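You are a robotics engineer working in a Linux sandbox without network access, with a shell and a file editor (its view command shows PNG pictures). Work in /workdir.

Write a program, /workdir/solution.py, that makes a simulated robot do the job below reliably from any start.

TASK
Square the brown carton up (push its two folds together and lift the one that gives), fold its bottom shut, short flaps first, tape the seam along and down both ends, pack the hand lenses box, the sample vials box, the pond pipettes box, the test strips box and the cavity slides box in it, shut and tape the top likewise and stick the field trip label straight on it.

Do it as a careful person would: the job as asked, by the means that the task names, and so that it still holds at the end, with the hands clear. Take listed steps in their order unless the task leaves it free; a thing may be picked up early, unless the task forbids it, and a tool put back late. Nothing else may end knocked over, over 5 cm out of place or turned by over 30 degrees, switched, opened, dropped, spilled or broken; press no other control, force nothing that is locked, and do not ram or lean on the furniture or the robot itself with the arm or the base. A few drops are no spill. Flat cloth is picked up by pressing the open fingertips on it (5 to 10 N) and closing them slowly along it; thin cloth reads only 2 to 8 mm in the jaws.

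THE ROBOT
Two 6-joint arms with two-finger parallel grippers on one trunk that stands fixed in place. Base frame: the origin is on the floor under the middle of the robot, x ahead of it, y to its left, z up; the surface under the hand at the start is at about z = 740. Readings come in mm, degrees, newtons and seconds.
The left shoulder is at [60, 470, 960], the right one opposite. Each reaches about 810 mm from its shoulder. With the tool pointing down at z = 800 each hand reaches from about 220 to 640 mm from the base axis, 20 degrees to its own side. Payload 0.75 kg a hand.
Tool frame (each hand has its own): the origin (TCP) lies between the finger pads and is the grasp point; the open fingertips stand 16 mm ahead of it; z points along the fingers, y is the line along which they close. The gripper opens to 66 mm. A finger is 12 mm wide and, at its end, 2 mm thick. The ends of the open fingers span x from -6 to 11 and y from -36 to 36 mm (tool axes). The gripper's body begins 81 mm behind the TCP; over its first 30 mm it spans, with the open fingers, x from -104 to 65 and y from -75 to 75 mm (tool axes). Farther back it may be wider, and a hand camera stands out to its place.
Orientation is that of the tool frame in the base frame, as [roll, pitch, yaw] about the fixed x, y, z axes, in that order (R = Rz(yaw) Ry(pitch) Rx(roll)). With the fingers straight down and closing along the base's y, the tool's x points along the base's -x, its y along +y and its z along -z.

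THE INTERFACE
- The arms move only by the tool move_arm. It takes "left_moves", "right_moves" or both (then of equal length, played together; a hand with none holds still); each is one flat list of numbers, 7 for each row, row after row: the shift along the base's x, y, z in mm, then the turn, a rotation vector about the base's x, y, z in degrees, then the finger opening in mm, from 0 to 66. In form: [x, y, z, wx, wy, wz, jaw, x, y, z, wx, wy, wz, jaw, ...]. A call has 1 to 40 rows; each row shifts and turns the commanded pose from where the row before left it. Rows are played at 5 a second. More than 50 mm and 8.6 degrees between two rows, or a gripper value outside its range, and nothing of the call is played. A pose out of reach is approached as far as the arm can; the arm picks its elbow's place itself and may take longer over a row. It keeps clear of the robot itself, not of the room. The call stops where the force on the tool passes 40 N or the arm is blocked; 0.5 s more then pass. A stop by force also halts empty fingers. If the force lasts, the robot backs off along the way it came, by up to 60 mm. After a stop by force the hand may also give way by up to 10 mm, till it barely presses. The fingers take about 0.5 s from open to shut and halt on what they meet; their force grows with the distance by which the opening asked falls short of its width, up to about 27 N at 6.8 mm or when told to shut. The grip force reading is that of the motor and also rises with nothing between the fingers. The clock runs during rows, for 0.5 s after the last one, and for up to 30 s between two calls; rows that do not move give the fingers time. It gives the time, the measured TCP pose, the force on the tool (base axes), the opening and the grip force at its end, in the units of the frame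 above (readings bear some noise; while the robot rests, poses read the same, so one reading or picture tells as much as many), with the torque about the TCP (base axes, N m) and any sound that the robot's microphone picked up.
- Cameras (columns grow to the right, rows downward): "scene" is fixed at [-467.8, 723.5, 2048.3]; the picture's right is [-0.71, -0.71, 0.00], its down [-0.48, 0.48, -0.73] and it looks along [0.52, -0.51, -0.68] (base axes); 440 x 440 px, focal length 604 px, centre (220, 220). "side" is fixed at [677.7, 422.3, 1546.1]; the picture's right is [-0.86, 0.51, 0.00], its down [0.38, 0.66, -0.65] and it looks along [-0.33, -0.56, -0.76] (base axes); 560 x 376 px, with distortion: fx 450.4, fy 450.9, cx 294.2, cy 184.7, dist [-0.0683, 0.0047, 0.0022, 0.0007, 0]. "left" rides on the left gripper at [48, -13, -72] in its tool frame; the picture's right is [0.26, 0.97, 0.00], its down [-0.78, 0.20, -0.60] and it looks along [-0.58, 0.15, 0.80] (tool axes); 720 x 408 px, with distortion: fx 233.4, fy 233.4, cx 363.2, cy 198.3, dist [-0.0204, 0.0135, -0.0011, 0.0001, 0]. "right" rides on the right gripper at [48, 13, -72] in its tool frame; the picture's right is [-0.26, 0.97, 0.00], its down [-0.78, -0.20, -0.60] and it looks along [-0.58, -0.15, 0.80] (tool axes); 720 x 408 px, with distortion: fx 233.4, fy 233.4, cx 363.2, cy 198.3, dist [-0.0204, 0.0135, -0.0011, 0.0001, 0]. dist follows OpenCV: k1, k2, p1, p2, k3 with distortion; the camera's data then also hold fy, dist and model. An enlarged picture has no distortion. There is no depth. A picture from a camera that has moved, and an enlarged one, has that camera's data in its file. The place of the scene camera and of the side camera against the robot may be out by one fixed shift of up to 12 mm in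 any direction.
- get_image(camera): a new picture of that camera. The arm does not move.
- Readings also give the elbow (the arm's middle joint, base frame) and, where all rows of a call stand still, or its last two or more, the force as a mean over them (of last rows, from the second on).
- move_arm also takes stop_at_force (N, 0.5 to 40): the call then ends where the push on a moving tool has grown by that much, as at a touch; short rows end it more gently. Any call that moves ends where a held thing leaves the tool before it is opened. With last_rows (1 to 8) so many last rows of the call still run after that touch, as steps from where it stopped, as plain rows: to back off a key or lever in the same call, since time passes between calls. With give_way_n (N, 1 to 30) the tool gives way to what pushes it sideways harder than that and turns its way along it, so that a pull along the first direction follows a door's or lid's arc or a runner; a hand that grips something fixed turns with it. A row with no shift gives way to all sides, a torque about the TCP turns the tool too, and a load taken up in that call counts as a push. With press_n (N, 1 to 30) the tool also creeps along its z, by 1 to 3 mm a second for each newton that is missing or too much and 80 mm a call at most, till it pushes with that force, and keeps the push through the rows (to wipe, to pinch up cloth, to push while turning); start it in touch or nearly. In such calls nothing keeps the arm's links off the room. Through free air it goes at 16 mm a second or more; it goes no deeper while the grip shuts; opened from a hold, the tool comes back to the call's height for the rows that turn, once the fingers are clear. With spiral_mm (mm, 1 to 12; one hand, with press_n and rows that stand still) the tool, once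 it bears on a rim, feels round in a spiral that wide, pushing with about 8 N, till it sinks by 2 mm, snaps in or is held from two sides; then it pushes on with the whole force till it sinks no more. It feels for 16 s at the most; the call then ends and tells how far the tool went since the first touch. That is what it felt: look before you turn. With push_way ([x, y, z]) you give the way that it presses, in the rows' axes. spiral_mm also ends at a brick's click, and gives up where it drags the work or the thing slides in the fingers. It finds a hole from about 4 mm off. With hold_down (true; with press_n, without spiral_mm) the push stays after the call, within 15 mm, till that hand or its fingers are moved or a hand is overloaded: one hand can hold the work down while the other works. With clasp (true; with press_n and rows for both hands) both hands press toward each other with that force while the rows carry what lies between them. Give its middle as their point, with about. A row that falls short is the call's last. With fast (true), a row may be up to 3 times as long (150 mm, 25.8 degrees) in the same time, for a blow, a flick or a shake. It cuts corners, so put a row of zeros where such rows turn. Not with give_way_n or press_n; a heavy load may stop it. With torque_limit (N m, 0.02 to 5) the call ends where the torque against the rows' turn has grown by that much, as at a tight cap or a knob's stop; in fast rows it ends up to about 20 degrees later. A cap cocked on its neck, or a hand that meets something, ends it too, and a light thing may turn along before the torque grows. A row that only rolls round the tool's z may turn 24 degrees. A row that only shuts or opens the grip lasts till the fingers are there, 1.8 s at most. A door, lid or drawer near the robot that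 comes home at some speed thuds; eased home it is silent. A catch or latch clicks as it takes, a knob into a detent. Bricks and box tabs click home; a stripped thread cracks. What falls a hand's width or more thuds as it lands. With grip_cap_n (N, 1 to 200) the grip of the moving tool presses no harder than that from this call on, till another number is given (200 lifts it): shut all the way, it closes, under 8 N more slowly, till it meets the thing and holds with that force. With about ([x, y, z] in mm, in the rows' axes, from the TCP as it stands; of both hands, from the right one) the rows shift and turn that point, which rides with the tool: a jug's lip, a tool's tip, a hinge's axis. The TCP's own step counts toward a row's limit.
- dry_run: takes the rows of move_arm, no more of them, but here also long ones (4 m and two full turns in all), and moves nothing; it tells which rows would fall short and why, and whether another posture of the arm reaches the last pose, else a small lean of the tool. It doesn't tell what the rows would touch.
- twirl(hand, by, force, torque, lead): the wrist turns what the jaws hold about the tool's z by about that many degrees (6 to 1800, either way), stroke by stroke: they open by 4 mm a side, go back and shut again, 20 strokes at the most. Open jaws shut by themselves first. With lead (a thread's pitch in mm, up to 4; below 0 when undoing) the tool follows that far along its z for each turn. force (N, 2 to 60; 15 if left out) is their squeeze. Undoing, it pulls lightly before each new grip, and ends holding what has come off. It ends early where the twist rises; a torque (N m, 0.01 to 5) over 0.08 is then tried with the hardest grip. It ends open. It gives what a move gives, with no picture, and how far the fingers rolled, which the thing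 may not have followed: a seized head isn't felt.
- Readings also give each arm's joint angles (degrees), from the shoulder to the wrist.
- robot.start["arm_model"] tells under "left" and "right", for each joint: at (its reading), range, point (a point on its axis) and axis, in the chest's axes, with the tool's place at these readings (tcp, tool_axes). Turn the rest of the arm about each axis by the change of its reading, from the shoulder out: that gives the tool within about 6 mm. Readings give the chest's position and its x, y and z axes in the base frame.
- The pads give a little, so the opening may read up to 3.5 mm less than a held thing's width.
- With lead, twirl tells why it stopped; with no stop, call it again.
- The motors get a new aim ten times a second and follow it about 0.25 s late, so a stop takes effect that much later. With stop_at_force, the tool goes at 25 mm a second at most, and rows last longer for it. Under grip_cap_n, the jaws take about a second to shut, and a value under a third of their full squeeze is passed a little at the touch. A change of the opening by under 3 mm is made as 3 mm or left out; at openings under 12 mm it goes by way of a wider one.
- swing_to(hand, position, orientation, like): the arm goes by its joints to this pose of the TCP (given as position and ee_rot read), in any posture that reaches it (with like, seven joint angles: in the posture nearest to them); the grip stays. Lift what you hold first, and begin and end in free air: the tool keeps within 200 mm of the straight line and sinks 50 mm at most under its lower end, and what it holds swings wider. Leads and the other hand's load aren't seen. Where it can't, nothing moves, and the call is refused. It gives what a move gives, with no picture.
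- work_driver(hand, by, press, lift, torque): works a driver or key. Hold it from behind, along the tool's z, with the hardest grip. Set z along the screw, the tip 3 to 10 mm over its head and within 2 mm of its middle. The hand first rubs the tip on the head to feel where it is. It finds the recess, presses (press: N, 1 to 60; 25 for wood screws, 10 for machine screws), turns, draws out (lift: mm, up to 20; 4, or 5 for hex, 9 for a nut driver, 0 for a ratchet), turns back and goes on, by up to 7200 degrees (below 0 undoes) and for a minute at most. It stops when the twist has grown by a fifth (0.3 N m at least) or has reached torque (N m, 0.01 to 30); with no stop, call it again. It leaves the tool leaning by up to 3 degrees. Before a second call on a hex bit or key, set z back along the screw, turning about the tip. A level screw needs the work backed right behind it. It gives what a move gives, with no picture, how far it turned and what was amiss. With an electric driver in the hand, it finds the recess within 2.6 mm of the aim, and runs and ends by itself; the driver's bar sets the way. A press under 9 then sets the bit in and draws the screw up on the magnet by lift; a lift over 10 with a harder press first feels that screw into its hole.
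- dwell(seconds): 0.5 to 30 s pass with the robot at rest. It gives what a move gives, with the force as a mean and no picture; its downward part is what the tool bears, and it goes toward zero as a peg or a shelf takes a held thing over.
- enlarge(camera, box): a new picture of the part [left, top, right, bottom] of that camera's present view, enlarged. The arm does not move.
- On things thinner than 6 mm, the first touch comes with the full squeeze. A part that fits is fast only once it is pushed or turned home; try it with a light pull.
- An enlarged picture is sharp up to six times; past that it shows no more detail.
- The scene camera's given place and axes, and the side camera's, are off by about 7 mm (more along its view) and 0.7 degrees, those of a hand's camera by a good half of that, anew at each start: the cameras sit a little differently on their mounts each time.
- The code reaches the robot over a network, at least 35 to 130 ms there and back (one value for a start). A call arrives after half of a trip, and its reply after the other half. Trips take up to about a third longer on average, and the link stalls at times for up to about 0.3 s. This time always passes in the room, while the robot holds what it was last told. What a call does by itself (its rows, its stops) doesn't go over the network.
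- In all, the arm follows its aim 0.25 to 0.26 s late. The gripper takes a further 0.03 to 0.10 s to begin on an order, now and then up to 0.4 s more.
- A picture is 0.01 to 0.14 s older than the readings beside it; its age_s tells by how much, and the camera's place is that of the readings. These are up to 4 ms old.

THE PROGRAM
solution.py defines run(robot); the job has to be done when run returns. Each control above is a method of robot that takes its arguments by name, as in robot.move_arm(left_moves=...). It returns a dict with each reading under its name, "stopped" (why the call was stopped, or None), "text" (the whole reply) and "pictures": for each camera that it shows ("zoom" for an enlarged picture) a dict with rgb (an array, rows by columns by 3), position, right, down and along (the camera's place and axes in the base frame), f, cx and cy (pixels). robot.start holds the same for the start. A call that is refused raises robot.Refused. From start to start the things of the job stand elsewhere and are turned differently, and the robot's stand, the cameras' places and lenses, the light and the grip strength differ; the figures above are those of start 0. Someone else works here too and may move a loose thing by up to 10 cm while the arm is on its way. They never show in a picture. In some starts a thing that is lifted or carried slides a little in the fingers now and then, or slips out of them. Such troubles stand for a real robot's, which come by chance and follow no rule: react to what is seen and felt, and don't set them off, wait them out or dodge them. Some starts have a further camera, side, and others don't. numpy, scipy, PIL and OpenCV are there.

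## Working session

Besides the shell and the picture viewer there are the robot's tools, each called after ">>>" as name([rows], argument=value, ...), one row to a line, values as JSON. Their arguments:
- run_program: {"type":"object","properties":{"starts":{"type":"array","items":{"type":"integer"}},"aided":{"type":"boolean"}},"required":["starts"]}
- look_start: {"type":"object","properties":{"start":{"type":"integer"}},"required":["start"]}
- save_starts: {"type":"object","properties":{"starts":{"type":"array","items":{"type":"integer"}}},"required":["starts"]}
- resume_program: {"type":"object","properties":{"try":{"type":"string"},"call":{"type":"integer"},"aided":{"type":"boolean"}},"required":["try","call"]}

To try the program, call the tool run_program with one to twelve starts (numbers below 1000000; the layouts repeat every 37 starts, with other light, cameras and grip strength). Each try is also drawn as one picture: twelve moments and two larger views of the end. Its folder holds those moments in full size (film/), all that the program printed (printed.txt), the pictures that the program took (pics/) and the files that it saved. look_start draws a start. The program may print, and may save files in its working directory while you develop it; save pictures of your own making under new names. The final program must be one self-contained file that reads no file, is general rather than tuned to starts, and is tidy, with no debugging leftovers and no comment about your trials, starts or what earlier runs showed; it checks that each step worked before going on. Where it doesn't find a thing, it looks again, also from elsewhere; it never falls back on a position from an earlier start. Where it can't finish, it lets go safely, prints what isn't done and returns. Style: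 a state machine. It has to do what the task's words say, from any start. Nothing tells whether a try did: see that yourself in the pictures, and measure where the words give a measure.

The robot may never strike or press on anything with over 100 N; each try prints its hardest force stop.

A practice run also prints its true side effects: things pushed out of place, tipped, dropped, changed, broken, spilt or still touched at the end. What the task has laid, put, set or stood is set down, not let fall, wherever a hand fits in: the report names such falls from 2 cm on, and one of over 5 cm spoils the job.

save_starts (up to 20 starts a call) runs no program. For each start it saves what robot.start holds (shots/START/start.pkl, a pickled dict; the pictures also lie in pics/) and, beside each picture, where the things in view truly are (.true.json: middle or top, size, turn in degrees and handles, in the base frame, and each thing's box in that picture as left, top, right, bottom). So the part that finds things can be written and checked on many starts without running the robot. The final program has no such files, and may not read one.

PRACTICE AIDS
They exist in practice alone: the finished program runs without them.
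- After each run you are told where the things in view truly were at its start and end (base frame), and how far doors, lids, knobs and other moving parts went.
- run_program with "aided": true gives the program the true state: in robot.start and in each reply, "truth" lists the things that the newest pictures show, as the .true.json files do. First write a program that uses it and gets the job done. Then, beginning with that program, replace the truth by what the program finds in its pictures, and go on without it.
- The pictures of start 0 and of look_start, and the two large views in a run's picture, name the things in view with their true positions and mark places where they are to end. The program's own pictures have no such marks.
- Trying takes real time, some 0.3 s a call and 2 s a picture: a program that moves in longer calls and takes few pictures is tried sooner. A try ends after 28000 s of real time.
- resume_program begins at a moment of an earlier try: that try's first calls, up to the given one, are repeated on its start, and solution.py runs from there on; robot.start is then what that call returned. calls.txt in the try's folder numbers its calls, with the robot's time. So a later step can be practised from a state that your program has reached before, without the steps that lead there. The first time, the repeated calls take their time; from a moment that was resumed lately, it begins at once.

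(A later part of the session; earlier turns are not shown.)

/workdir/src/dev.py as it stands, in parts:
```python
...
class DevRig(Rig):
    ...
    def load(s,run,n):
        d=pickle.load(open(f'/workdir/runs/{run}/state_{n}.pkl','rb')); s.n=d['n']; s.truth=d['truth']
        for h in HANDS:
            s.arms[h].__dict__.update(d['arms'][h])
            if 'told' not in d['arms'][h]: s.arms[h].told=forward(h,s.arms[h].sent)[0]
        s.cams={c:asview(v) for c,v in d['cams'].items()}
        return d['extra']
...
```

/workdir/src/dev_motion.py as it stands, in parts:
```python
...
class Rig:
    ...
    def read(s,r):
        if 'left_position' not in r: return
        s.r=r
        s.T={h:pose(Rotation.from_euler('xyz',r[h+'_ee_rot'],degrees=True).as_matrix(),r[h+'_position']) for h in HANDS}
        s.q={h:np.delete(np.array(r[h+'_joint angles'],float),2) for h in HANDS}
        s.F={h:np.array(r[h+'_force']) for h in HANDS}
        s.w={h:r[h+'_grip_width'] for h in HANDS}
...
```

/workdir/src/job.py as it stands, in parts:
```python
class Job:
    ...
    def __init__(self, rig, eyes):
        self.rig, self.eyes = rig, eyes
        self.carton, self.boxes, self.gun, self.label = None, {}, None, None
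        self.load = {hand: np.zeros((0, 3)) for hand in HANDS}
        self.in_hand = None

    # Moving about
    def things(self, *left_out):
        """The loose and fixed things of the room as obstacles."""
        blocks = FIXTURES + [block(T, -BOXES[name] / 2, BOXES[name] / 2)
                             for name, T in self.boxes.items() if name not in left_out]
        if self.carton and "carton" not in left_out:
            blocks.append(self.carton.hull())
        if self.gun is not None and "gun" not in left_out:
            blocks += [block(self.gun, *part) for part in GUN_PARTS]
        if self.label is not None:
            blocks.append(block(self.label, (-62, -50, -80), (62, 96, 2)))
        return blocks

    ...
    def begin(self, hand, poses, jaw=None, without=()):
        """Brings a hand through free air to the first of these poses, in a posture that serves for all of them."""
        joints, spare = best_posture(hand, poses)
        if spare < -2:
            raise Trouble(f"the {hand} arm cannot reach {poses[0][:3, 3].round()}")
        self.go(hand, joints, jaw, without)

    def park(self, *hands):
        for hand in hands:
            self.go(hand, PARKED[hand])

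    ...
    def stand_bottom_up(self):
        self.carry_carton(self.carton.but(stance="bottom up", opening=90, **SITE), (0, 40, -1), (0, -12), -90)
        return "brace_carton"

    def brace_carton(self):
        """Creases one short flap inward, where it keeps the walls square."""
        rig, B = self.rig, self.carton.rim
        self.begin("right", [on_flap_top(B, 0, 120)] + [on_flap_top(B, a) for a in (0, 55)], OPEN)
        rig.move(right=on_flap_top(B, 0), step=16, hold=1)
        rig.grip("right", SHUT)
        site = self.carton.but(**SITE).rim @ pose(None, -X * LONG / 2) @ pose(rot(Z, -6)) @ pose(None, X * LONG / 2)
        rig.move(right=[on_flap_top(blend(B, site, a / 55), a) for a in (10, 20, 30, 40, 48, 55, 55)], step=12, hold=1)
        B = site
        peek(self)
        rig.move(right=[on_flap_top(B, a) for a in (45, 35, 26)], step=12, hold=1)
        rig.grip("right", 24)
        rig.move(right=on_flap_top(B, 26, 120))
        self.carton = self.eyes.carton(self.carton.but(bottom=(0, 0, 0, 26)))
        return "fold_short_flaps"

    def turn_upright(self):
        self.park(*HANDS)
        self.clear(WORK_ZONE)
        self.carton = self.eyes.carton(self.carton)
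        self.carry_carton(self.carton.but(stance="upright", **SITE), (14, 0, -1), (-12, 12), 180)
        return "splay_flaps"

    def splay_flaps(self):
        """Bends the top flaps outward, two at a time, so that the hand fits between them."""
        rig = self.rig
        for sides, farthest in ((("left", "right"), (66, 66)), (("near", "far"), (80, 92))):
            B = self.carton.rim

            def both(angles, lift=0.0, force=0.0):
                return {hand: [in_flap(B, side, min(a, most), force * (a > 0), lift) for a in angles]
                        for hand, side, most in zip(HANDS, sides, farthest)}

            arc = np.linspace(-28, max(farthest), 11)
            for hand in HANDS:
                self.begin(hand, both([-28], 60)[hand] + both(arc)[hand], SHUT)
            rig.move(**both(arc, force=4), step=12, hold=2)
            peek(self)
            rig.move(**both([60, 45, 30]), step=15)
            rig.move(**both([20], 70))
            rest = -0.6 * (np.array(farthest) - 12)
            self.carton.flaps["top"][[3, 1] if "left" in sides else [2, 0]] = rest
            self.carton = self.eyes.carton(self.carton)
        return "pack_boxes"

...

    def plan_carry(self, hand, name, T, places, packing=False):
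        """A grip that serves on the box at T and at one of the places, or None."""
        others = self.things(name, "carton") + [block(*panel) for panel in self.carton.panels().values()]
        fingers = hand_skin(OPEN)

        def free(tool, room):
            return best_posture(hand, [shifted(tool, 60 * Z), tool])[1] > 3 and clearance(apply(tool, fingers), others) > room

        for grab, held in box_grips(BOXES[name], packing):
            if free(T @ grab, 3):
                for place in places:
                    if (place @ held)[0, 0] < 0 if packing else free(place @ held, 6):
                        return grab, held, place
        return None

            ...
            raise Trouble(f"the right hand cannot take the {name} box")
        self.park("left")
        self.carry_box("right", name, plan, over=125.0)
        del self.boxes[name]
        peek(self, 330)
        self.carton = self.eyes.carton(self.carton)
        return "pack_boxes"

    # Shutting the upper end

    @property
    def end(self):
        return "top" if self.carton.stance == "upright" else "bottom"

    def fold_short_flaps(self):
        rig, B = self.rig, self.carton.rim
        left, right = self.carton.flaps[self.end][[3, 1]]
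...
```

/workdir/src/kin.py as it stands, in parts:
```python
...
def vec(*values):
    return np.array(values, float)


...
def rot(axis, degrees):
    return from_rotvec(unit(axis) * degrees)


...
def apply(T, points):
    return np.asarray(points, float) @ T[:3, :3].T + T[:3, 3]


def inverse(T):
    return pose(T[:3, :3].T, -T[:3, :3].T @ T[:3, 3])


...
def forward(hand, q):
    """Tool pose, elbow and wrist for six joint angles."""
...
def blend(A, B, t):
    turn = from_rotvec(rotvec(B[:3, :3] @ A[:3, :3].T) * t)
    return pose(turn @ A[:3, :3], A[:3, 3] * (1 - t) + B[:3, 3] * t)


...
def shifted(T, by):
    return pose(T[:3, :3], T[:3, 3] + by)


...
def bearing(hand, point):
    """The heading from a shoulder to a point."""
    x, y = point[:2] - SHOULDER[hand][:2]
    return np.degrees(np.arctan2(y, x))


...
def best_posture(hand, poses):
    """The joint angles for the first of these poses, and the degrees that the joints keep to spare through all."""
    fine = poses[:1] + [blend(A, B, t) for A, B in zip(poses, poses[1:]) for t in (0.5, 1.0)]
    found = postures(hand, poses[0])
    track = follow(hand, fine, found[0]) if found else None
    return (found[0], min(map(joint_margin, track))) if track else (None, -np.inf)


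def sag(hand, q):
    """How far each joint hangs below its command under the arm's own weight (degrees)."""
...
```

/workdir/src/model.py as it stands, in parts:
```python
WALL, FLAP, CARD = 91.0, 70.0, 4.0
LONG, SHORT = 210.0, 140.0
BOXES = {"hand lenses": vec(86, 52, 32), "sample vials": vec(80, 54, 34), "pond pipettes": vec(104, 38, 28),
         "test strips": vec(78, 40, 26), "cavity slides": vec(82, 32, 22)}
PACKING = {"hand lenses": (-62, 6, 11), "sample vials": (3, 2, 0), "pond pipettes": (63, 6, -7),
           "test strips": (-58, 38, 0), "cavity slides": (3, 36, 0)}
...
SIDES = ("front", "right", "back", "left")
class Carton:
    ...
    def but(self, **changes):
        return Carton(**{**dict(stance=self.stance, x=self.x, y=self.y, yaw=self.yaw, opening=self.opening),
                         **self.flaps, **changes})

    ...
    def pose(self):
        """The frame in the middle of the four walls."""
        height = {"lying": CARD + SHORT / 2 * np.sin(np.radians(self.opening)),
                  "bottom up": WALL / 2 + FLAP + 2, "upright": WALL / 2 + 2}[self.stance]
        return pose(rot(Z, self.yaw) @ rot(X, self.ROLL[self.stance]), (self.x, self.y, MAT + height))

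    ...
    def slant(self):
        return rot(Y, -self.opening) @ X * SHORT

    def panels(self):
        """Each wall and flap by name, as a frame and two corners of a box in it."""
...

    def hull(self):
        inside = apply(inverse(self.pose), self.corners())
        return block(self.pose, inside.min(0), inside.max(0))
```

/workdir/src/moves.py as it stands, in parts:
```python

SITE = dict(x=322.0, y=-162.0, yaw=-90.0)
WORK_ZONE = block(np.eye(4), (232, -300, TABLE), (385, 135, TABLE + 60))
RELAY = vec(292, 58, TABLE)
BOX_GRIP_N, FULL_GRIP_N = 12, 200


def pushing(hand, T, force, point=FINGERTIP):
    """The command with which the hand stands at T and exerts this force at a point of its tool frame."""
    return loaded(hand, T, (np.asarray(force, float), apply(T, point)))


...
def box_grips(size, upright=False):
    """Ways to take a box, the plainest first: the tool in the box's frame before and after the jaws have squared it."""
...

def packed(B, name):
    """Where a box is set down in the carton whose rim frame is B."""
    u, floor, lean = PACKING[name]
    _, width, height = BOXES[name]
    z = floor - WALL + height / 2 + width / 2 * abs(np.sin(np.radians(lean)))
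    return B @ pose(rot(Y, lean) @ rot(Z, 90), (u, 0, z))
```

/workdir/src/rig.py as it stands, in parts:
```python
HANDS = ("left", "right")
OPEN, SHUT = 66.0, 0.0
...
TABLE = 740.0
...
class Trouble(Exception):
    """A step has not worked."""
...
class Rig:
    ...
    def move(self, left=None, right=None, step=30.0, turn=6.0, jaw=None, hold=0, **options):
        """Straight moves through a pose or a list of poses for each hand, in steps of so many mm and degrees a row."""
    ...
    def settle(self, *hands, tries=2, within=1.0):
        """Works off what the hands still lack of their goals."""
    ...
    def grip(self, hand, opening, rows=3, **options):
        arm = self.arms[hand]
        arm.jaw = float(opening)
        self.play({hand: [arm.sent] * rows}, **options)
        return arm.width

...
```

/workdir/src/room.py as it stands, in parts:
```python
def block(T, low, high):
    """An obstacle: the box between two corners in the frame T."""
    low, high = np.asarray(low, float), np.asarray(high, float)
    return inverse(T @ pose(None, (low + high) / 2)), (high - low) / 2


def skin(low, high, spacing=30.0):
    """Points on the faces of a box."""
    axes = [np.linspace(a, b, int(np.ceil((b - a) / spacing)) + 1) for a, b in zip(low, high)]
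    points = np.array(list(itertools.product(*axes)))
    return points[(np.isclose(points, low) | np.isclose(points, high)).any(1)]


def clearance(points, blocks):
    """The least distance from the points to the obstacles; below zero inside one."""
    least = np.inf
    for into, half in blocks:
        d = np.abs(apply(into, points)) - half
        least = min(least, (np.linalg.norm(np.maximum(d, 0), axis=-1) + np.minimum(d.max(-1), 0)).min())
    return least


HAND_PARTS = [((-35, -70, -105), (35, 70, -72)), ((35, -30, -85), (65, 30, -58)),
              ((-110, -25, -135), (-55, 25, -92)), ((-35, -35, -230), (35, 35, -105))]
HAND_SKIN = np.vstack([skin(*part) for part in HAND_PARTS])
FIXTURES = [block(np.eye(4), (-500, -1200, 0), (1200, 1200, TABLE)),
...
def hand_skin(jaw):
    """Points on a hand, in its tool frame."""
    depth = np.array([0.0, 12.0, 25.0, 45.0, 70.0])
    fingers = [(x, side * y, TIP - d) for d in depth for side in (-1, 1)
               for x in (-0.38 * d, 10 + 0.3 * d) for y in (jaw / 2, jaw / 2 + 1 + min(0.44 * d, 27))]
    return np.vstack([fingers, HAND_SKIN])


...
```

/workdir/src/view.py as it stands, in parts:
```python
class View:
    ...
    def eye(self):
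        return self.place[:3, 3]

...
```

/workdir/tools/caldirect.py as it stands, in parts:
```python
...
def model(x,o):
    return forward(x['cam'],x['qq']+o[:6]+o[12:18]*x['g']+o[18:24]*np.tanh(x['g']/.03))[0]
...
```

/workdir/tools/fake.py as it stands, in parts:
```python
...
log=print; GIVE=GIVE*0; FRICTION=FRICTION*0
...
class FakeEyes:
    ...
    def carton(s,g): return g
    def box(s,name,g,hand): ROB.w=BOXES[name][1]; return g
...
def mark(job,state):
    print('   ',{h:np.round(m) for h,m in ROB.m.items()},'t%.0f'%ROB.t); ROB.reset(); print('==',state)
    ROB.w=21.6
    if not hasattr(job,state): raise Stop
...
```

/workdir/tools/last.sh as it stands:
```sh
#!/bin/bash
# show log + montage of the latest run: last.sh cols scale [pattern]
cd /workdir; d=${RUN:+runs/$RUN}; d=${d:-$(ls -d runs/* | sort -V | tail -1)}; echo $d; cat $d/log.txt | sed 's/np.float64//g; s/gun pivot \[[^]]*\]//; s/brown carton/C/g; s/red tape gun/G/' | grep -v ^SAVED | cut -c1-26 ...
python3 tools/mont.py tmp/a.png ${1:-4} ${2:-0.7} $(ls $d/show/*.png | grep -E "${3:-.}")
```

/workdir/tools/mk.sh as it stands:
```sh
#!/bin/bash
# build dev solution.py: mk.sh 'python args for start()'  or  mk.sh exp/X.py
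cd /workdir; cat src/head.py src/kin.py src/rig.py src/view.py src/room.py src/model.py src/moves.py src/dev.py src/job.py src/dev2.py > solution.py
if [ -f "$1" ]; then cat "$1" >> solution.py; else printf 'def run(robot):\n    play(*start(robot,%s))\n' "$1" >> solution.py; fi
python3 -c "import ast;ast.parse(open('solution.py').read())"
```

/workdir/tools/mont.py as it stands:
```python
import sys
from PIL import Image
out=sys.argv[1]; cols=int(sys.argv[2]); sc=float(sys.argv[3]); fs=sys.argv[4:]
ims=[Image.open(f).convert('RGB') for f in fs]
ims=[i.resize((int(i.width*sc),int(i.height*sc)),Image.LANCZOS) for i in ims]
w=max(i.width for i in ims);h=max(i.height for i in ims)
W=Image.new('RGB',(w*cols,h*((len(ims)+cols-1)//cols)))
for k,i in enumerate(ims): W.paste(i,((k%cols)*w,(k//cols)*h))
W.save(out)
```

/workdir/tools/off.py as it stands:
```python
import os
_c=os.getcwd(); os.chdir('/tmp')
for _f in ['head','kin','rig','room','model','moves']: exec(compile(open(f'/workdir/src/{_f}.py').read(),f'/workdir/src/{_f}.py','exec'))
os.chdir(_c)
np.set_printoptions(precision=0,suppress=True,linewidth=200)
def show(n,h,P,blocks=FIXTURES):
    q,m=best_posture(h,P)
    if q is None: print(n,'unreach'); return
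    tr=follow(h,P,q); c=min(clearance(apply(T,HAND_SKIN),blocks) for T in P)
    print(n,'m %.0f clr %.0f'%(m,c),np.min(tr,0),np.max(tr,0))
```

```bash
cd /workdir
python3 - <<'E'
p='src/model.py'; s=open(p).read()
a=s.index('PACKING ='); b=s.index('GUN_PARTS')
s=s[:a]+'''PACKING = {"hand lenses": [(-44, 6, 0)], "sample vials": [(34, 11, 0), (-12, 11, 0), (-12, 2, 0)],
           "pond pipettes": [(60, 6, -7)], "test strips": [(56, 34, 0)], "cavity slides": [(-12, 36, 0)]}
'''+s[b:]
a=s.index('    def hull(')
s=s[:a]+'''    def blocks(self):
        """The carton as obstacles: the walls with all between them, and each flap."""
        half = vec(LONG + abs(self.slant[0]), WALL, self.slant[2]) / 2 + (CARD, 0, CARD)
        flaps = [block(T, np.subtract(low, 2), np.add(high, 2)) for name, (T, low, high) in self.panels().items() if name not in SIDES]
        return [block(self.pose, -half, half)] + flaps
'''
open(p,'w').write(s)
p='src/room.py'; s=open(p).read()
s=s.replace("HAND_SKIN = np.vstack([skin(*part) for part in HAND_PARTS])","HAND_SKIN = np.vstack([skin(*part, spacing=24.0) for part in HAND_PARTS])")
s=s.replace('''    least = np.inf
    for into, half in blocks:
        d = np.abs(apply(into, points)) - half
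        least = min(least, (np.linalg.norm(np.maximum(d, 0), axis=-1) + np.minimum(d.max(-1), 0)).min())
    return least
''','''    into, half = map(np.array, zip(*blocks))
    d = np.abs(into[:, :3, :3] @ points.T + into[:, :3, 3:]) - half[..., None]
    return (np.sqrt((np.maximum(d, 0) ** 2).sum(1)) + np.minimum(d.max(1), 0)).min()
''')
open(p,'w').write(s)
p='src/moves.py'; s=open(p).read()
a=s.index('def packed(')
s=s[:a]+'''def packed(B, name):
    """The places through which a box goes down into the carton whose rim frame is B."""
    _, width, height = BOXES[name]
    return [B @ pose(rot(Y, lean) @ rot(Z, 90), (u, 0, floor - WALL + (height + width * abs(np.sin(np.radians(lean)))) / 2))
            for u, floor, lean in PACKING[name]]
'''
s=s.replace('''SITE = dict(x=322.0, y=-162.0, yaw=-90.0)
WORK_ZONE = block(np.eye(4), (232, -300, TABLE), (385, 135, TABLE + 60))
RELAY = vec(292, 58, TABLE)
''','')
s=s.replace('''def pushing(''','''def site(stance, edge):
    """Where both arms can work on the carton, on a table whose near edge is at x = edge."""
    x = max(322.0, edge + 90)
    return dict(stance=stance, yaw=-90.0, x=x + 25 * (stance == "lying"),
                y={"lying": -90.0, "bottom up": -162 - 0.2 * (x - 322), "upright": -158.0}[stance])


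def pushing(''',1)
open(p,'w').write(s)
p='src/job.py'; s=open(p).read()
s=s.replace("blocks.append(self.carton.hull())","blocks += self.carton.blocks()")
s=s.replace("        self.in_hand = None\n","        self.in_hand, self.edge = None, 214.0\n")
s=s.replace('self.carton.but(stance="bottom up", opening=90, **SITE)','self.carton.but(opening=90, **site("bottom up", self.edge))')
s=s.replace('site = self.carton.but(**SITE).rim','goal = self.carton.but(**site("bottom up", self.edge)).rim').replace('blend(B, site, a / 55)','blend(B, goal, a / 55)').replace('B = site\n','B = goal\n')
s=s.replace('self.carton.but(stance="upright", **SITE)','self.carton.but(**site("upright", self.edge))')
s=s.replace("self.clear(WORK_ZONE)","self.clear(self.work_zone())")
s=s.replace('(("left", "right"), (66, 66))','(("left", "right"), (56, 70))')
a=s.index("    def plan_carry("); b=s.index("    # Shutting the upper end")
s=s[:a]+'''    def work_zone(self):
        x = site("upright", self.edge)["x"]
        return block(np.eye(4), (x - 90, -300, TABLE), (x + 63, 135, TABLE + 60))

    def plan_carry(self, hand, name, T, places, packing=False):
        """A grip that serves on the box at T and at one of the places, or None."""
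        others, fingers = self.things(name), hand_skin(OPEN)

        def free(tool, room):
            return (best_posture(hand, [shifted(tool, 60 * Z), tool])[1] > 3
                    and all(clearance(apply(shifted(tool, z * Z), fingers), others) > room for z in (0, 20, 40, 60)))

        for grab, held in box_grips(BOXES[name], packing):
            if free(T @ grab, 3):
                for place in places:
                    if (place @ held)[0, 0] < 0 if packing else free(place @ held, 6):
                        return grab, held, place
        return None

    def take_box(self, hand, name, grab, held):
        rig, size = self.rig, BOXES[name]
        pick = self.boxes[name] @ grab
        self.begin(hand, [shifted(pick, 60 * Z), pick], OPEN)
        self.boxes[name] = self.eyes.box(name, self.boxes[name], hand)
        pick = self.boxes[name] @ grab
        rig.move(**{hand: shifted(pick, 22 * Z)}, step=20)
        rig.settle(hand, tries=1, within=2.0)
        rig.move(**{hand: pick}, step=10, hold=1)
        width = rig.grip(hand, SHUT, rows=6, grip_cap_n=BOX_GRIP_N)
        if abs(width - size[1]) > 5:
            raise Trouble(f"the {name} box is not in the jaws")
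        rig.move(**{hand: [shifted(pick, 12 * Z), shifted(self.boxes.pop(name) @ held, 60 * Z)]}, step=15)
        self.load[hand] = apply(inverse(held), skin(-size / 2, size / 2))

    def set_box(self, hand, name, way, over):
        """Takes the held box through the tool poses of `way` and lets go of it at the last."""
        rig, put = self.rig, way[-1]
        self.begin(hand, [shifted(way[0], over * Z)] + way)
        rig.move(**{hand: shifted(way[0], 40 * Z)}, step=20, hold=1)
        rig.settle(hand, tries=1, within=1.5)
        rig.move(**{hand: way + [shifted(put, -2 * Z)]}, step=8, hold=1)
        log("   put", name, rig.arms[hand].pose[:3, 3] - put[:3, 3])
        rig.grip(hand, min(BOXES[name][1] + 8, OPEN), grip_cap_n=FULL_GRIP_N)
        rig.move(**{hand: [shifted(put, 25 * Z), shifted(put, over * Z)]}, step=20)
        self.load[hand] = np.zeros((0, 3))

    def shift_box(self, name, places):
        for hand, other in (HANDS, HANDS[::-1]):
            plan = self.plan_carry(hand, name, self.boxes[name], places)
            if plan:
                grab, held, place = plan
                if hand == "right":
                    self.park(other)
                self.take_box(hand, name, grab, held)
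                self.set_box(hand, name, [place @ held], 60.0)
                self.boxes[name] = place
                return
        raise Trouble(f"no hand can take the {name} box")

    def clear(self, zone, but=None):
        """Moves the boxes that lie in a zone to free places on the left."""
        for name in [name for name in self.boxes if name != but]:
            size = BOXES[name]
            if clearance(apply(self.boxes[name], skin(-size / 2, size / 2)), [zone]) < 0:
                spots = [vec(x, y, TABLE + size[2] / 2) for y in range(190, 431, 40) for x in np.arange(self.edge + 65, 541, 40)]
                places = [pose(rot(Z, bearing("left", at)), at) for at in spots]
                points, others = skin(-size / 2 + (0, 0, size[2]), size / 2), self.things(name)[1:]
                self.shift_box(name, [T for T in places if clearance(apply(T, points), others) > 35])

    def pack_boxes(self):
        name = next((name for name in BOXES if name in self.boxes), None)
        if name is None:
            self.park(*HANDS)
            return "fold_short_flaps"
        way = packed(self.carton.rim, name)
        places = [way[0], way[0] @ pose(rot(Z, 180))]
        if not self.plan_carry("right", name, self.boxes[name], places, packing=True):
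            relay = vec(max(self.edge + 42, 270), 70, TABLE + BOXES[name][2] / 2)
            self.clear(block(pose(None, relay), (-58, -70, -30), (58, 70, 30)), but=name)
            spots = [pose(rot(Z, yaw), relay + (x, y, 0)) for x, y in ((0, 0), (0, -8), (0, 10), (-10, 0)) for yaw in (85, 110, 60)]
            spots = [T for T in spots if self.plan_carry("right", name, T, places, packing=True)]
            self.shift_box(name, [T @ pose(rot(Z, turn)) for T in spots for turn in (0, 180)])
        plan = self.plan_carry("right", name, self.boxes[name], places, packing=True)
        if not plan:
            raise Trouble(f"the right hand cannot take the {name} box")
        grab, held, place = plan
        self.park("left")
        self.take_box("right", name, grab, held)
        self.set_box("right", name, [T @ inverse(way[0]) @ place @ held for T in way], 125.0)
        self.carton = self.eyes.carton(self.carton)
        return "pack_boxes"

'''+s[b:]
open(p,'w').write(s)
E
sed -i 's/ROB.w=21.6$/ROB.w=21.6/' tools/fake.py; tools/mk.sh "'074_start8',202,stop='stick_label'"; grep -n "SITE\|hull" src/*.py | head
```

```text
(no output)
```

>>> resume_program(try="074_start8", call=202, aided=true)

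```text
start 8: the program ran to its end; ended at 448 s after 69 calls; force stops 0; side effects: pond vials is still touched; picture: runs/078_start8/film.png
truly, at the start (base frame, mm): brown carton middle [390.0, -133.0, 743.0], turned -90.0 degrees; hand lenses box middle [283.0, 62.0, 756.0], turned -134.0 degrees; brown carton inside top [350.0, -133.0, 815.0], turned -90.0 degrees; sample vials box middle [438.0, 75.0, 757.0], turned 179.0 degrees; pond pipettes box middle [421.0, 240.0, 754.0], turned -88.0 degrees; test strips box middle [286.0, 250.0, 753.0], turned -109.0 degrees; cavity slides box middle [590.0, 115.0, 751.0], turned 120.0 degrees; field trip label middle [598.0, -108.0, 815.0], turned -90.0 degrees; brown carton back wall middle [390.0, -273.0, 752.0], turned to 178.0 degrees (shut 90.0, open 0.0); brown carton back top flap middle [471.0, -273.0, 752.0], turned to 0.0 degrees (shut 90.0, open 0.0); brown carton front top flap middle [471.0, -133.0, 743.0], turned to 0.0 degrees (shut 90.0, open 0.0); brown carton left wall middle [390.0, -98.0, 750.0], turned to 2.0 degrees (shut 90.0, open 0.0); brown carton back bottom flap middle [309.0, -273.0, 752.0], turned to 0.0 degrees (shut 90.0, open 0.0); brown carton left top flap middle [467.0, -98.0, 750.0], turned to 0.0 degrees (shut 90.0, open 0.0); brown carton front bottom flap middle [309.0, -133.0, 743.0], turned to 0.0 degrees (shut 90.0, open 0.0); brown carton left bottom flap middle [313.0, -98.0, 750.0], turned to 0.0 degrees (shut 90.0, open 0.0)
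truly, at the end (base frame, mm): brown carton middle [381.0, -148.0, 789.0], turned -94.0 degrees; hand lenses box middle [311.0, -97.0, 765.0], turned 177.0 degrees; brown carton inside top [309.0, -143.0, 749.0], turned -94.0 degrees; sample vials box middle [266.0, 90.0, 757.0], turned -95.0 degrees; pond pipettes box middle [421.0, 240.0, 754.0], turned -88.0 degrees; test strips box middle [286.0, 250.0, 753.0], turned -109.0 degrees; cavity slides box middle [590.0, 115.0, 751.0], turned 120.0 degrees; field trip label middle [598.0, -108.0, 815.0], turned -90.0 degrees; brown carton left wall middle [316.0, -39.0, 789.0], turned to 87.4 degrees (shut 90.0, open 0.0); brown carton left top flap middle [316.0, -18.0, 859.0], turned to -36.9 degrees (shut 90.0, open 0.0); brown carton left bottom flap middle [315.0, -75.0, 747.0], turned to 89.8 degrees (shut 90.0, open 0.0); brown carton back wall middle [237.0, -144.0, 789.0], turned to 92.6 degrees (shut 90.0, open 0.0); brown carton back bottom flap middle [273.0, -147.0, 743.0], turned to 90.2 degrees (shut 90.0, open 0.0); brown carton back top flap middle [218.0, -143.0, 865.0], turned to -32.6 degrees (shut 90.0, open 0.0); brown carton front bottom flap middle [345.0, -145.0, 743.0], turned to 90.2 degrees (shut 90.0, open 0.0); brown carton front top flap middle [409.0, -150.0, 856.0], turned to -52.9 degrees (shut 90.0, open 0.0)
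truly, parts that move: brown carton back wall turns from 90 (shut) to 0 (open) degrees: 178 at the start, 92.6 to 178 on the way, 92.6 at the end; brown carton back top flap turns from 90 (shut) to 0 (open) degrees: 0 at the start, -64.5 to 1.2 on the way, -32.6 at the end; brown carton front top flap turns from 90 (shut) to 0 (open) degrees: 0 at the start, -103.8 to 0.4 on the way, -52.9 at the end; brown carton left wall turns from 90 (shut) to 0 (open) degrees: 2 at the start, 2 to 87.4 on the way, 87.4 at the end; brown carton back bottom flap turns from 90 (shut) to 0 (open) degrees: 0 at the start, 0 to 90.2 on the way, 90.2 at the end; brown carton left top flap turns from 90 (shut) to 0 (open) degrees: 0 at the start, -73.4 to 0 on the way, -36.9 at the end; brown carton front bottom flap turns from 90 (shut) to 0 (open) degrees: 0 at the start, 0 to 90.3 on the way, 90.2 at the end; brown carton left bottom flap turns from 90 (shut) to 0 (open) degrees: 0 at the start, 0 to 89.9 on the way, 89.8 at the end
```

```bash
cd /workdir && tools/last.sh 5 0.5 side | grep -v "   box"
```

```text
runs/078_start8
== splay_flaps 202
   TRUTH {'C': ([393.0, -152.0, 789.0], -93.0, 90)} Bt=1 Bw=93 Ft=0 Lb=90 Lt=-73 Lw=87 Rb=90 Rt=-83 Rw=87
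   TRUTH {'C': ([393.0, -147.0, 789.0], -93.0, 90)} Bt=1 Bw=93 Ft=0 Lb=90 Lt=-37 Lw=87 Rb=90 Rt=-41 Rw=87
   CARTON upright [ 320.9 -146.8  -92.8] open 87.4 res [0.7 1.1 1. ] dz 0.6
   TRUTH {'C': ([392.0, -141.0, 789.0], -92.0, 90)} Bb=90 Bt=-64 Bw=93 Fb=90 Ft=-104 Lb=90 Lt=-37 Lw=87
   TRUTH {'C': ([380.0, -146.0, 789.0], -94.0, 90)} Bb=90 Bt=-33 Bw=93 Ft=-53 Lb=90 Lt=-37 Lw=87 Rt=-41
   CARTON upright [ 308.1 -144.1  -93.6] open 87.4 res [0.9 0.7 1.5] dz 0.6
== pack_boxes 220
   put hand lenses [ -2.7   4.1 -15.5]
   put hand lenses [ 1.8  0.9 -4.2]
   TRUTH {'C': ([381.0, -148.0, 789.0], -94.0, 90)} Bb=90 Bt=-33 Bw=93 Fb=90 Ft=-53 Lb=90 Lt=-37 Lw=87
   CARTON upright [ 308.9 -146.1  -93.9] open 87.4 res [1.2 0.7 1.5] dz 0.5
== pack_boxes 249
   put sample vials [ -2.6   5.6 -16.2]
268 t446 r p[267.1  93.3 786.9] e[-1.3 -1.6 10.4] F[2. 9. 1.] w66.1  right hand out of reach, approached as far as the arm can=row 1 (row 1: joint 2 at its end (1 is at the shoulder); short by 8.0 mm and 0.0 degrees)
TROUBLE the right arm cannot reach [268.  95. 836.]
   TRUTH {'C': ([381.0, -148.0, 789.0], -94.0, 90)} Bb=90 Bt=-33 Bw=93 Fb=90 Ft=-53 Lb=90 Lt=-37 Lw=87
```

View /workdir/tmp/a.png

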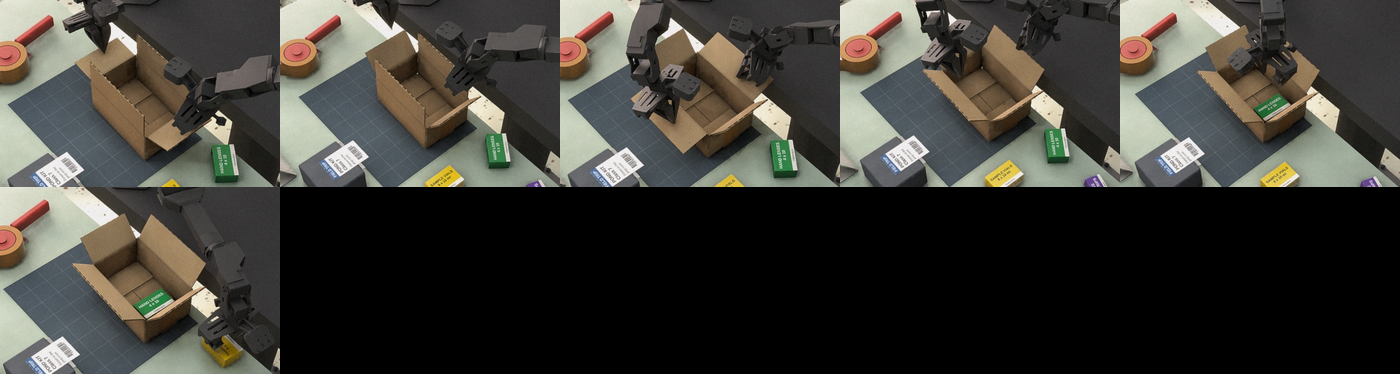

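```bash
cd /workdir && cat > tmp/j.py <<'E'
import sys,pickle
exec(open('/workdir/tools/off.py').read())
np.set_printoptions(precision=1,suppress=True,linewidth=200)
J=pickle.load(open(f'/workdir/runs/{sys.argv[1]}/jlog.pkl','rb'))
for i,(h,s,r,F,t) in enumerate(J):
    if int(sys.argv[2])<=i<int(sys.argv[3]): print(i,h[0],forward(h,r)[0][:3,3],'read',r,'read-sent-sag',r-s-sag(h,s),F.round())
E
python3 tmp/j.py 078_start8 20 45
```

```text
20 l [270.7  93.3 757.8] read [ 61.6  34.3 102.   -2.5  42.1 114.4] read-sent-sag [-0.1  0.2  1.9  0.1 -3.5 -0.4] [-1.  1.  5.]
21 l [270.4  95.  814.9] read [ 61.6  27.3 100.7  -2.6  51.1 114.5] read-sent-sag [-0.   1.7  2.7 -0.  -3.5 -0.3] [ 0. -0. -8.]
22 l [268.1  88.6 815.8] read [ 62.4  27.8  99.5  -2.9  51.8 148.3] read-sent-sag [-0.1  0.   2.8 -0.3 -3.4 -0.2] [-3.  6.  1.]
23 l [269.   87.3 797.3] read [ 62.4  30.2  99.8  -2.9  49.  148.2] read-sent-sag [-0.2  0.2  1.6 -0.3 -2.8 -0.3] [-0. -2.  2.]
24 l [267.9  87.  798.6] read [ 62.4  30.2  99.4  -2.5  49.8 148.3] read-sent-sag [-0.2  1.1  2.7 -0.4 -3.6 -0.4] [-1.  2. -3.]
25 l [266.7  86.3 756.9] read [ 62.6  35.1 100.6  -2.8  42.8 148.9] read-sent-sag [ 0.   0.1  1.5 -0.5 -3.1  0.3] [-0.  2.  8.]
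26 l [266.3  86.2 756.9] read [ 62.6  35.1 100.7  -2.8  42.8 148.9] read-sent-sag [ 0.1  0.1  1.6 -0.5 -3.1  0.4] [-1. -0. -1.]
27 l [266.3  85.9 818.7] read [ 62.7  27.6  99.2  -2.5  52.  148.5] read-sent-sag [ 0.1  1.3  2.5 -0.3 -3.2 -0. ] [ 0.  0. -6.]
28 l [ 306.1  410.2 1070.6] read [ 14.8 -30.6 117.9  -1.5  76.7   0.5] read-sent-sag [-1.1  0.   2.2  0.8 -2.1 -1.3] [ 5. -2.  3.]
29 r [271.3  84.3 832.1] read [ 68.4  64.3  26.7   2.   89.9 -16.8] read-sent-sag [-0.2  0.8 -2.5  0.2  1.5 -0.7] [ -7. -17.   1.]
30 r [274.9  58.6 786.9] read [ 67.2  58.2  47.5   2.   75.6 -32.7] read-sent-sag [-0.1  2.5 -2.1  0.1  1.1 -0.3] [ 8. 19. -4.]
31 r [274.7  58.2 795.1] read [ 67.2  56.4  49.5   2.   74.5 -32.6] read-sent-sag [-0.3  2.2 -1.7  0.1  0.9 -0.7] [ 8. 19. -3.]
32 r [275.   58.1 767.6] read [ 67.2  59.7  48.2   1.9  73.3 -32.5] read-sent-sag [-0.3  0.6 -2.   0.   1.2 -0.4] [ -5. -13.   2.]
33 r [274.2  58.4 767.4] read [ 67.3  59.8  48.1   2.   73.4 -32.4] read-sent-sag [-0.3  0.7 -2.1  0.1  1.3 -0.4] [ -5. -13.   3.]
34 r [273.9  58.8 822.8] read [ 67.3  55.8  45.1   1.9  80.7 -32.4] read-sent-sag [-0.2  2.8 -1.7  0.   0.9 -0.4] [ 1.  3. -7.]
35 r [ 316.4 -101.   903.3] read [54.2 23.1 88.4  2.3 69.2 58. ] read-sent-sag [-0.1 -0.1 -0.5  0.5 -0.1 -0.7] [0. 0. 2.]
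36 r [ 317.6 -101.3  819.2] read [54.1 30.6 93.6  2.5 56.4 57.8] read-sent-sag [-0.2  0.  -1.   0.6  0.2 -0.9] [0. 1. 3.]
37 r [ 315.8 -104.1  817. ] read [54.3 30.6 94.2  2.1 56.4 58.3] read-sent-sag [-0.5  0.8 -1.1  0.7  0.3 -1.1] [ 3.  4. -1.]
38 r [ 317.2 -101.5  778.2] read [54.2 35.2 94.8  2.4 50.5 57.5] read-sent-sag [-0.4 -0.2 -0.9  0.6  0.3 -1.2] [-0.  0.  4.]
39 r [ 316.9 -101.6  778.3] read [54.3 35.2 94.8  2.5 50.7 57.7] read-sent-sag [-0.4 -0.2 -1.   0.7  0.4 -1. ] [-2. -2.  0.]
40 r [ 316.4 -101.   903. ] read [54.4 23.1 88.4  2.  69.1 58.4] read-sent-sag [-0.3  1.4  0.2  0.2 -0.6 -0.3] [ 0.  1. -6.]
41 l [438.1  76.3 819.8] read [46.8 47.2 62.4 -1.7 69.6 45.8] read-sent-sag [-0.3 -1.3  4.1  0.5 -2.9 -1.3] [-9. 10.  2.]
42 l [439.4  74.7 782.3] read [46.7 50.9 63.  -1.6 65.3 46.1] read-sent-sag [-0.4 -0.6  2.1  0.6 -2.4 -1. ] [ 2. -2.  3.]
43 l [440.3  75.9 784.8] read [46.7 50.9 62.5 -2.2 66.2 46.7] read-sent-sag [-0.6 -0.5  3.1  0.9 -3.  -1.2] [-7.  8.  2.]
44 l [440.   76.1 758.7] read [46.7 53.1 63.5 -2.1 62.4 46.3] read-sent-sag [-0.4 -0.5  2.3  0.6 -2.7 -0.8] [-4.  5.  3.]
```

```bash
cd /workdir && python3 tmp/j.py 078_start8 0 20; cat exp/f11.py; cat runs/076_start8/log.txt | head -30
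```

```text
0 l [309.2 -72.9 930.7] read [ 63.5  35.1  66.3   6.8  54.5 -20.2] read-sent-sag [-0.3 -1.   3.8  0.7 -2.6 -1.3] [-5. 10. -0.]
1 r [ 312.  -242.4  947.8] read [ 30.6  -9.  126.4  26.8  48.9 -62.8] read-sent-sag [-0.2  1.5  0.   0.2  0.2 -0.4] [ 2.  0. -4.]
2 l [308.8 -12.3 859.5] read [ 60.   29.8  90.3  12.5  36.2 -29.9] read-sent-sag [ 0.5  0.8  1.1  0.9 -2.5 -1.1] [  5. -12.   3.]
3 r [ 311.7 -309.   859.9] read [ 17.6  -2.2 140.   40.1  37.  -91.6] read-sent-sag [ 0.9  0.3 -1.   0.  -0.1  0.1] [-0.  2.  6.]
4 l [306.8 -27.3 869.7] read [ 61.1  31.2  85.5  10.7  40.  -27.3] read-sent-sag [-0.  -0.1  2.5  0.9 -2.6 -1.5] [-4.  8.  1.]
5 r [ 313.4 -287.8  887.6] read [ 21.9  -5.3 136.4  35.2  40.4 -81.5] read-sent-sag [ 0.1  1.7 -0.3  0.1 -0.3 -0.3] [ 1. -1. -6.]
6 l [308.5 -32.9 940.9] read [ 61.4  27.5  77.    8.1  52.4 -23.4] read-sent-sag [-0.2  0.9  3.4  0.7 -2.4 -1.4] [ 1. -1. -6.]
7 r [ 311.5 -280.5  961.4] read [ 23.5 -13.9 128.4  27.   53.9 -68.4] read-sent-sag [ 0.2  1.3  0.1 -0.2 -0.6  0.3] [ 0.  1. -5.]
8 l [ 265.6 -115.5  937.7] read [ 73.4  35.4  67.  -11.8  46.3  20.3] read-sent-sag [-0.4 -1.2  3.8  0.9 -2.5 -0.9] [-3. 11.  0.]
9 r [ 371.6 -122.9  949.6] read [ 39.7  18.5  88.9  21.8  67.  -74.5] read-sent-sag [ 0.   0.4 -0.6 -0.1  0.3  0. ] [-6. -5. -2.]
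10 l [ 225.1 -113.9  861.9] read [ 78.2  37.6  79.5 -23.9  31.5  37.8] read-sent-sag [-3.3 -1.5  0.1 -1.2 -2.5 -0.1] [ 9. -5. 17.]
11 r [ 434.5 -119.1  847.1] read [ 35.1  35.6  81.5  24.6  59.8 -83.7] read-sent-sag [ 1.1 -0.2 -1.7  0.1  0.9  0.5] [-4. -0.  8.]
12 l [ 219.  -112.5  879. ] read [ 78.2  36.2  77.4 -18.   36.3  30.9] read-sent-sag [-0.2  0.8  2.9  0.3 -2.5 -0.2] [-0.  1. -3.]
13 r [ 418.6 -127.3  889.2] read [ 35.7  28.7  84.6  22.9  62.8 -80.5] read-sent-sag [-0.   1.8 -1.4 -0.4  0.6 -0. ] [10.  8. -2.]
14 l [ 226.4 -112.   947.2] read [ 77.6  32.1  71.  -15.1  46.6  26.1] read-sent-sag [ 0.   0.3  4.6 -0.2 -3.5  0.1] [ 0. -1. -5.]
15 r [ 410.  -126.2  961.9] read [ 36.3  23.1  79.2  21.4  72.7 -75.7] read-sent-sag [ 0.   1.7 -0.2 -0.2  0.  -0.1] [ 2.  1. -6.]
16 l [540.  271.8 814.7] read [23.1 42.8 71.8 -1.8 65.7  0.8] read-sent-sag [-0.5 -0.1  2.   0.5 -2.  -1.1] [-6.  3.  2.]
17 l [268.5  92.5 779.8] read [ 61.8  31.5 101.7  -2.2  45.5 114.2] read-sent-sag [ 0.   0.1  1.9  0.1 -3.2 -0.6] [-0. -1.  3.]
18 l [271.1  91.4 783.4] read [ 61.7  31.5 100.8  -2.6  46.6 114.8] read-sent-sag [ 0.1  1.   2.6 -0.1 -3.5 -0.4] [-1.  1. -2.]
19 l [270.5  93.1 758.4] read [ 61.6  34.3 101.8  -2.6  42.4 114.3] read-sent-sag [-0.   0.2  1.7 -0.  -3.2 -0.5] [ 0. -0.  4.]
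def run(robot):
    job,_=start(robot,'074_start8',220); g=job.rig; job.park('left'); a=g.left; T=a.goal
    np.set_printoptions(precision=2)
    def probe(name):
        g.move(left=[shifted(T,vec(30,20,40)),T],hold=1); log(name,a.pose[:3,3]-T[:3,3],rotvec(a.pose[:3,:3]@T[:3,:3].T))
    probe('0'); probe('1')
    for k in range(3): g.call('move_arm',left_moves=[0,0.04,0.04,0,0,0.04,0]*40)
    probe('tiny (4.8 expected)'); g.call('move_arm',left_moves=[0,-4.8,-4.8,0,0,-4.8,0]); probe('back')
    for k in range(8): g.grip('left',40); g.grip('left',SHUT,rows=6,grip_cap_n=12)
    probe('grips')
    for k in range(8): g.move(left=[shifted(T,vec(13,7,-60)),shifted(T,vec(3,5,-20))],step=15,hold=1); g.settle('left',tries=1)
    probe('moves')
    G=forward('left',a.sent)[0]
    r=g.call('swing_to',hand='left',position=G[:3,3].tolist(),orientation=Rotation.from_matrix(G[:3,:3]).as_euler('xyz',degrees=True).tolist()); log(r['time_s'],r['stopped'],a.read[:3,3]-G[:3,3])
    probe('swing')
0 [-1.73  3.82  1.56] [ 0.6  -0.38  0.15]
1 [-2.92  4.49  0.56] [ 0.68 -0.42 -0.12]
tiny (4.8 expected) [-1.66  5.05  1.34] [ 0.88 -0.06  4.91]
back [ 0.87 -1.57 -3.57] [ 0.65 -0.24  0.11]
grips [ 0.78 -1.21 -2.64] [ 0.55 -0.23 -0.03]
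moves [-2.06 -0.44 -2.48] [ 0.62 -0.34  0.09]
471.4 None [-1.25  0.2  -6.94]
swing [0.01 0.66 1.65] [ 0.01 -0.35 -0.01]
```

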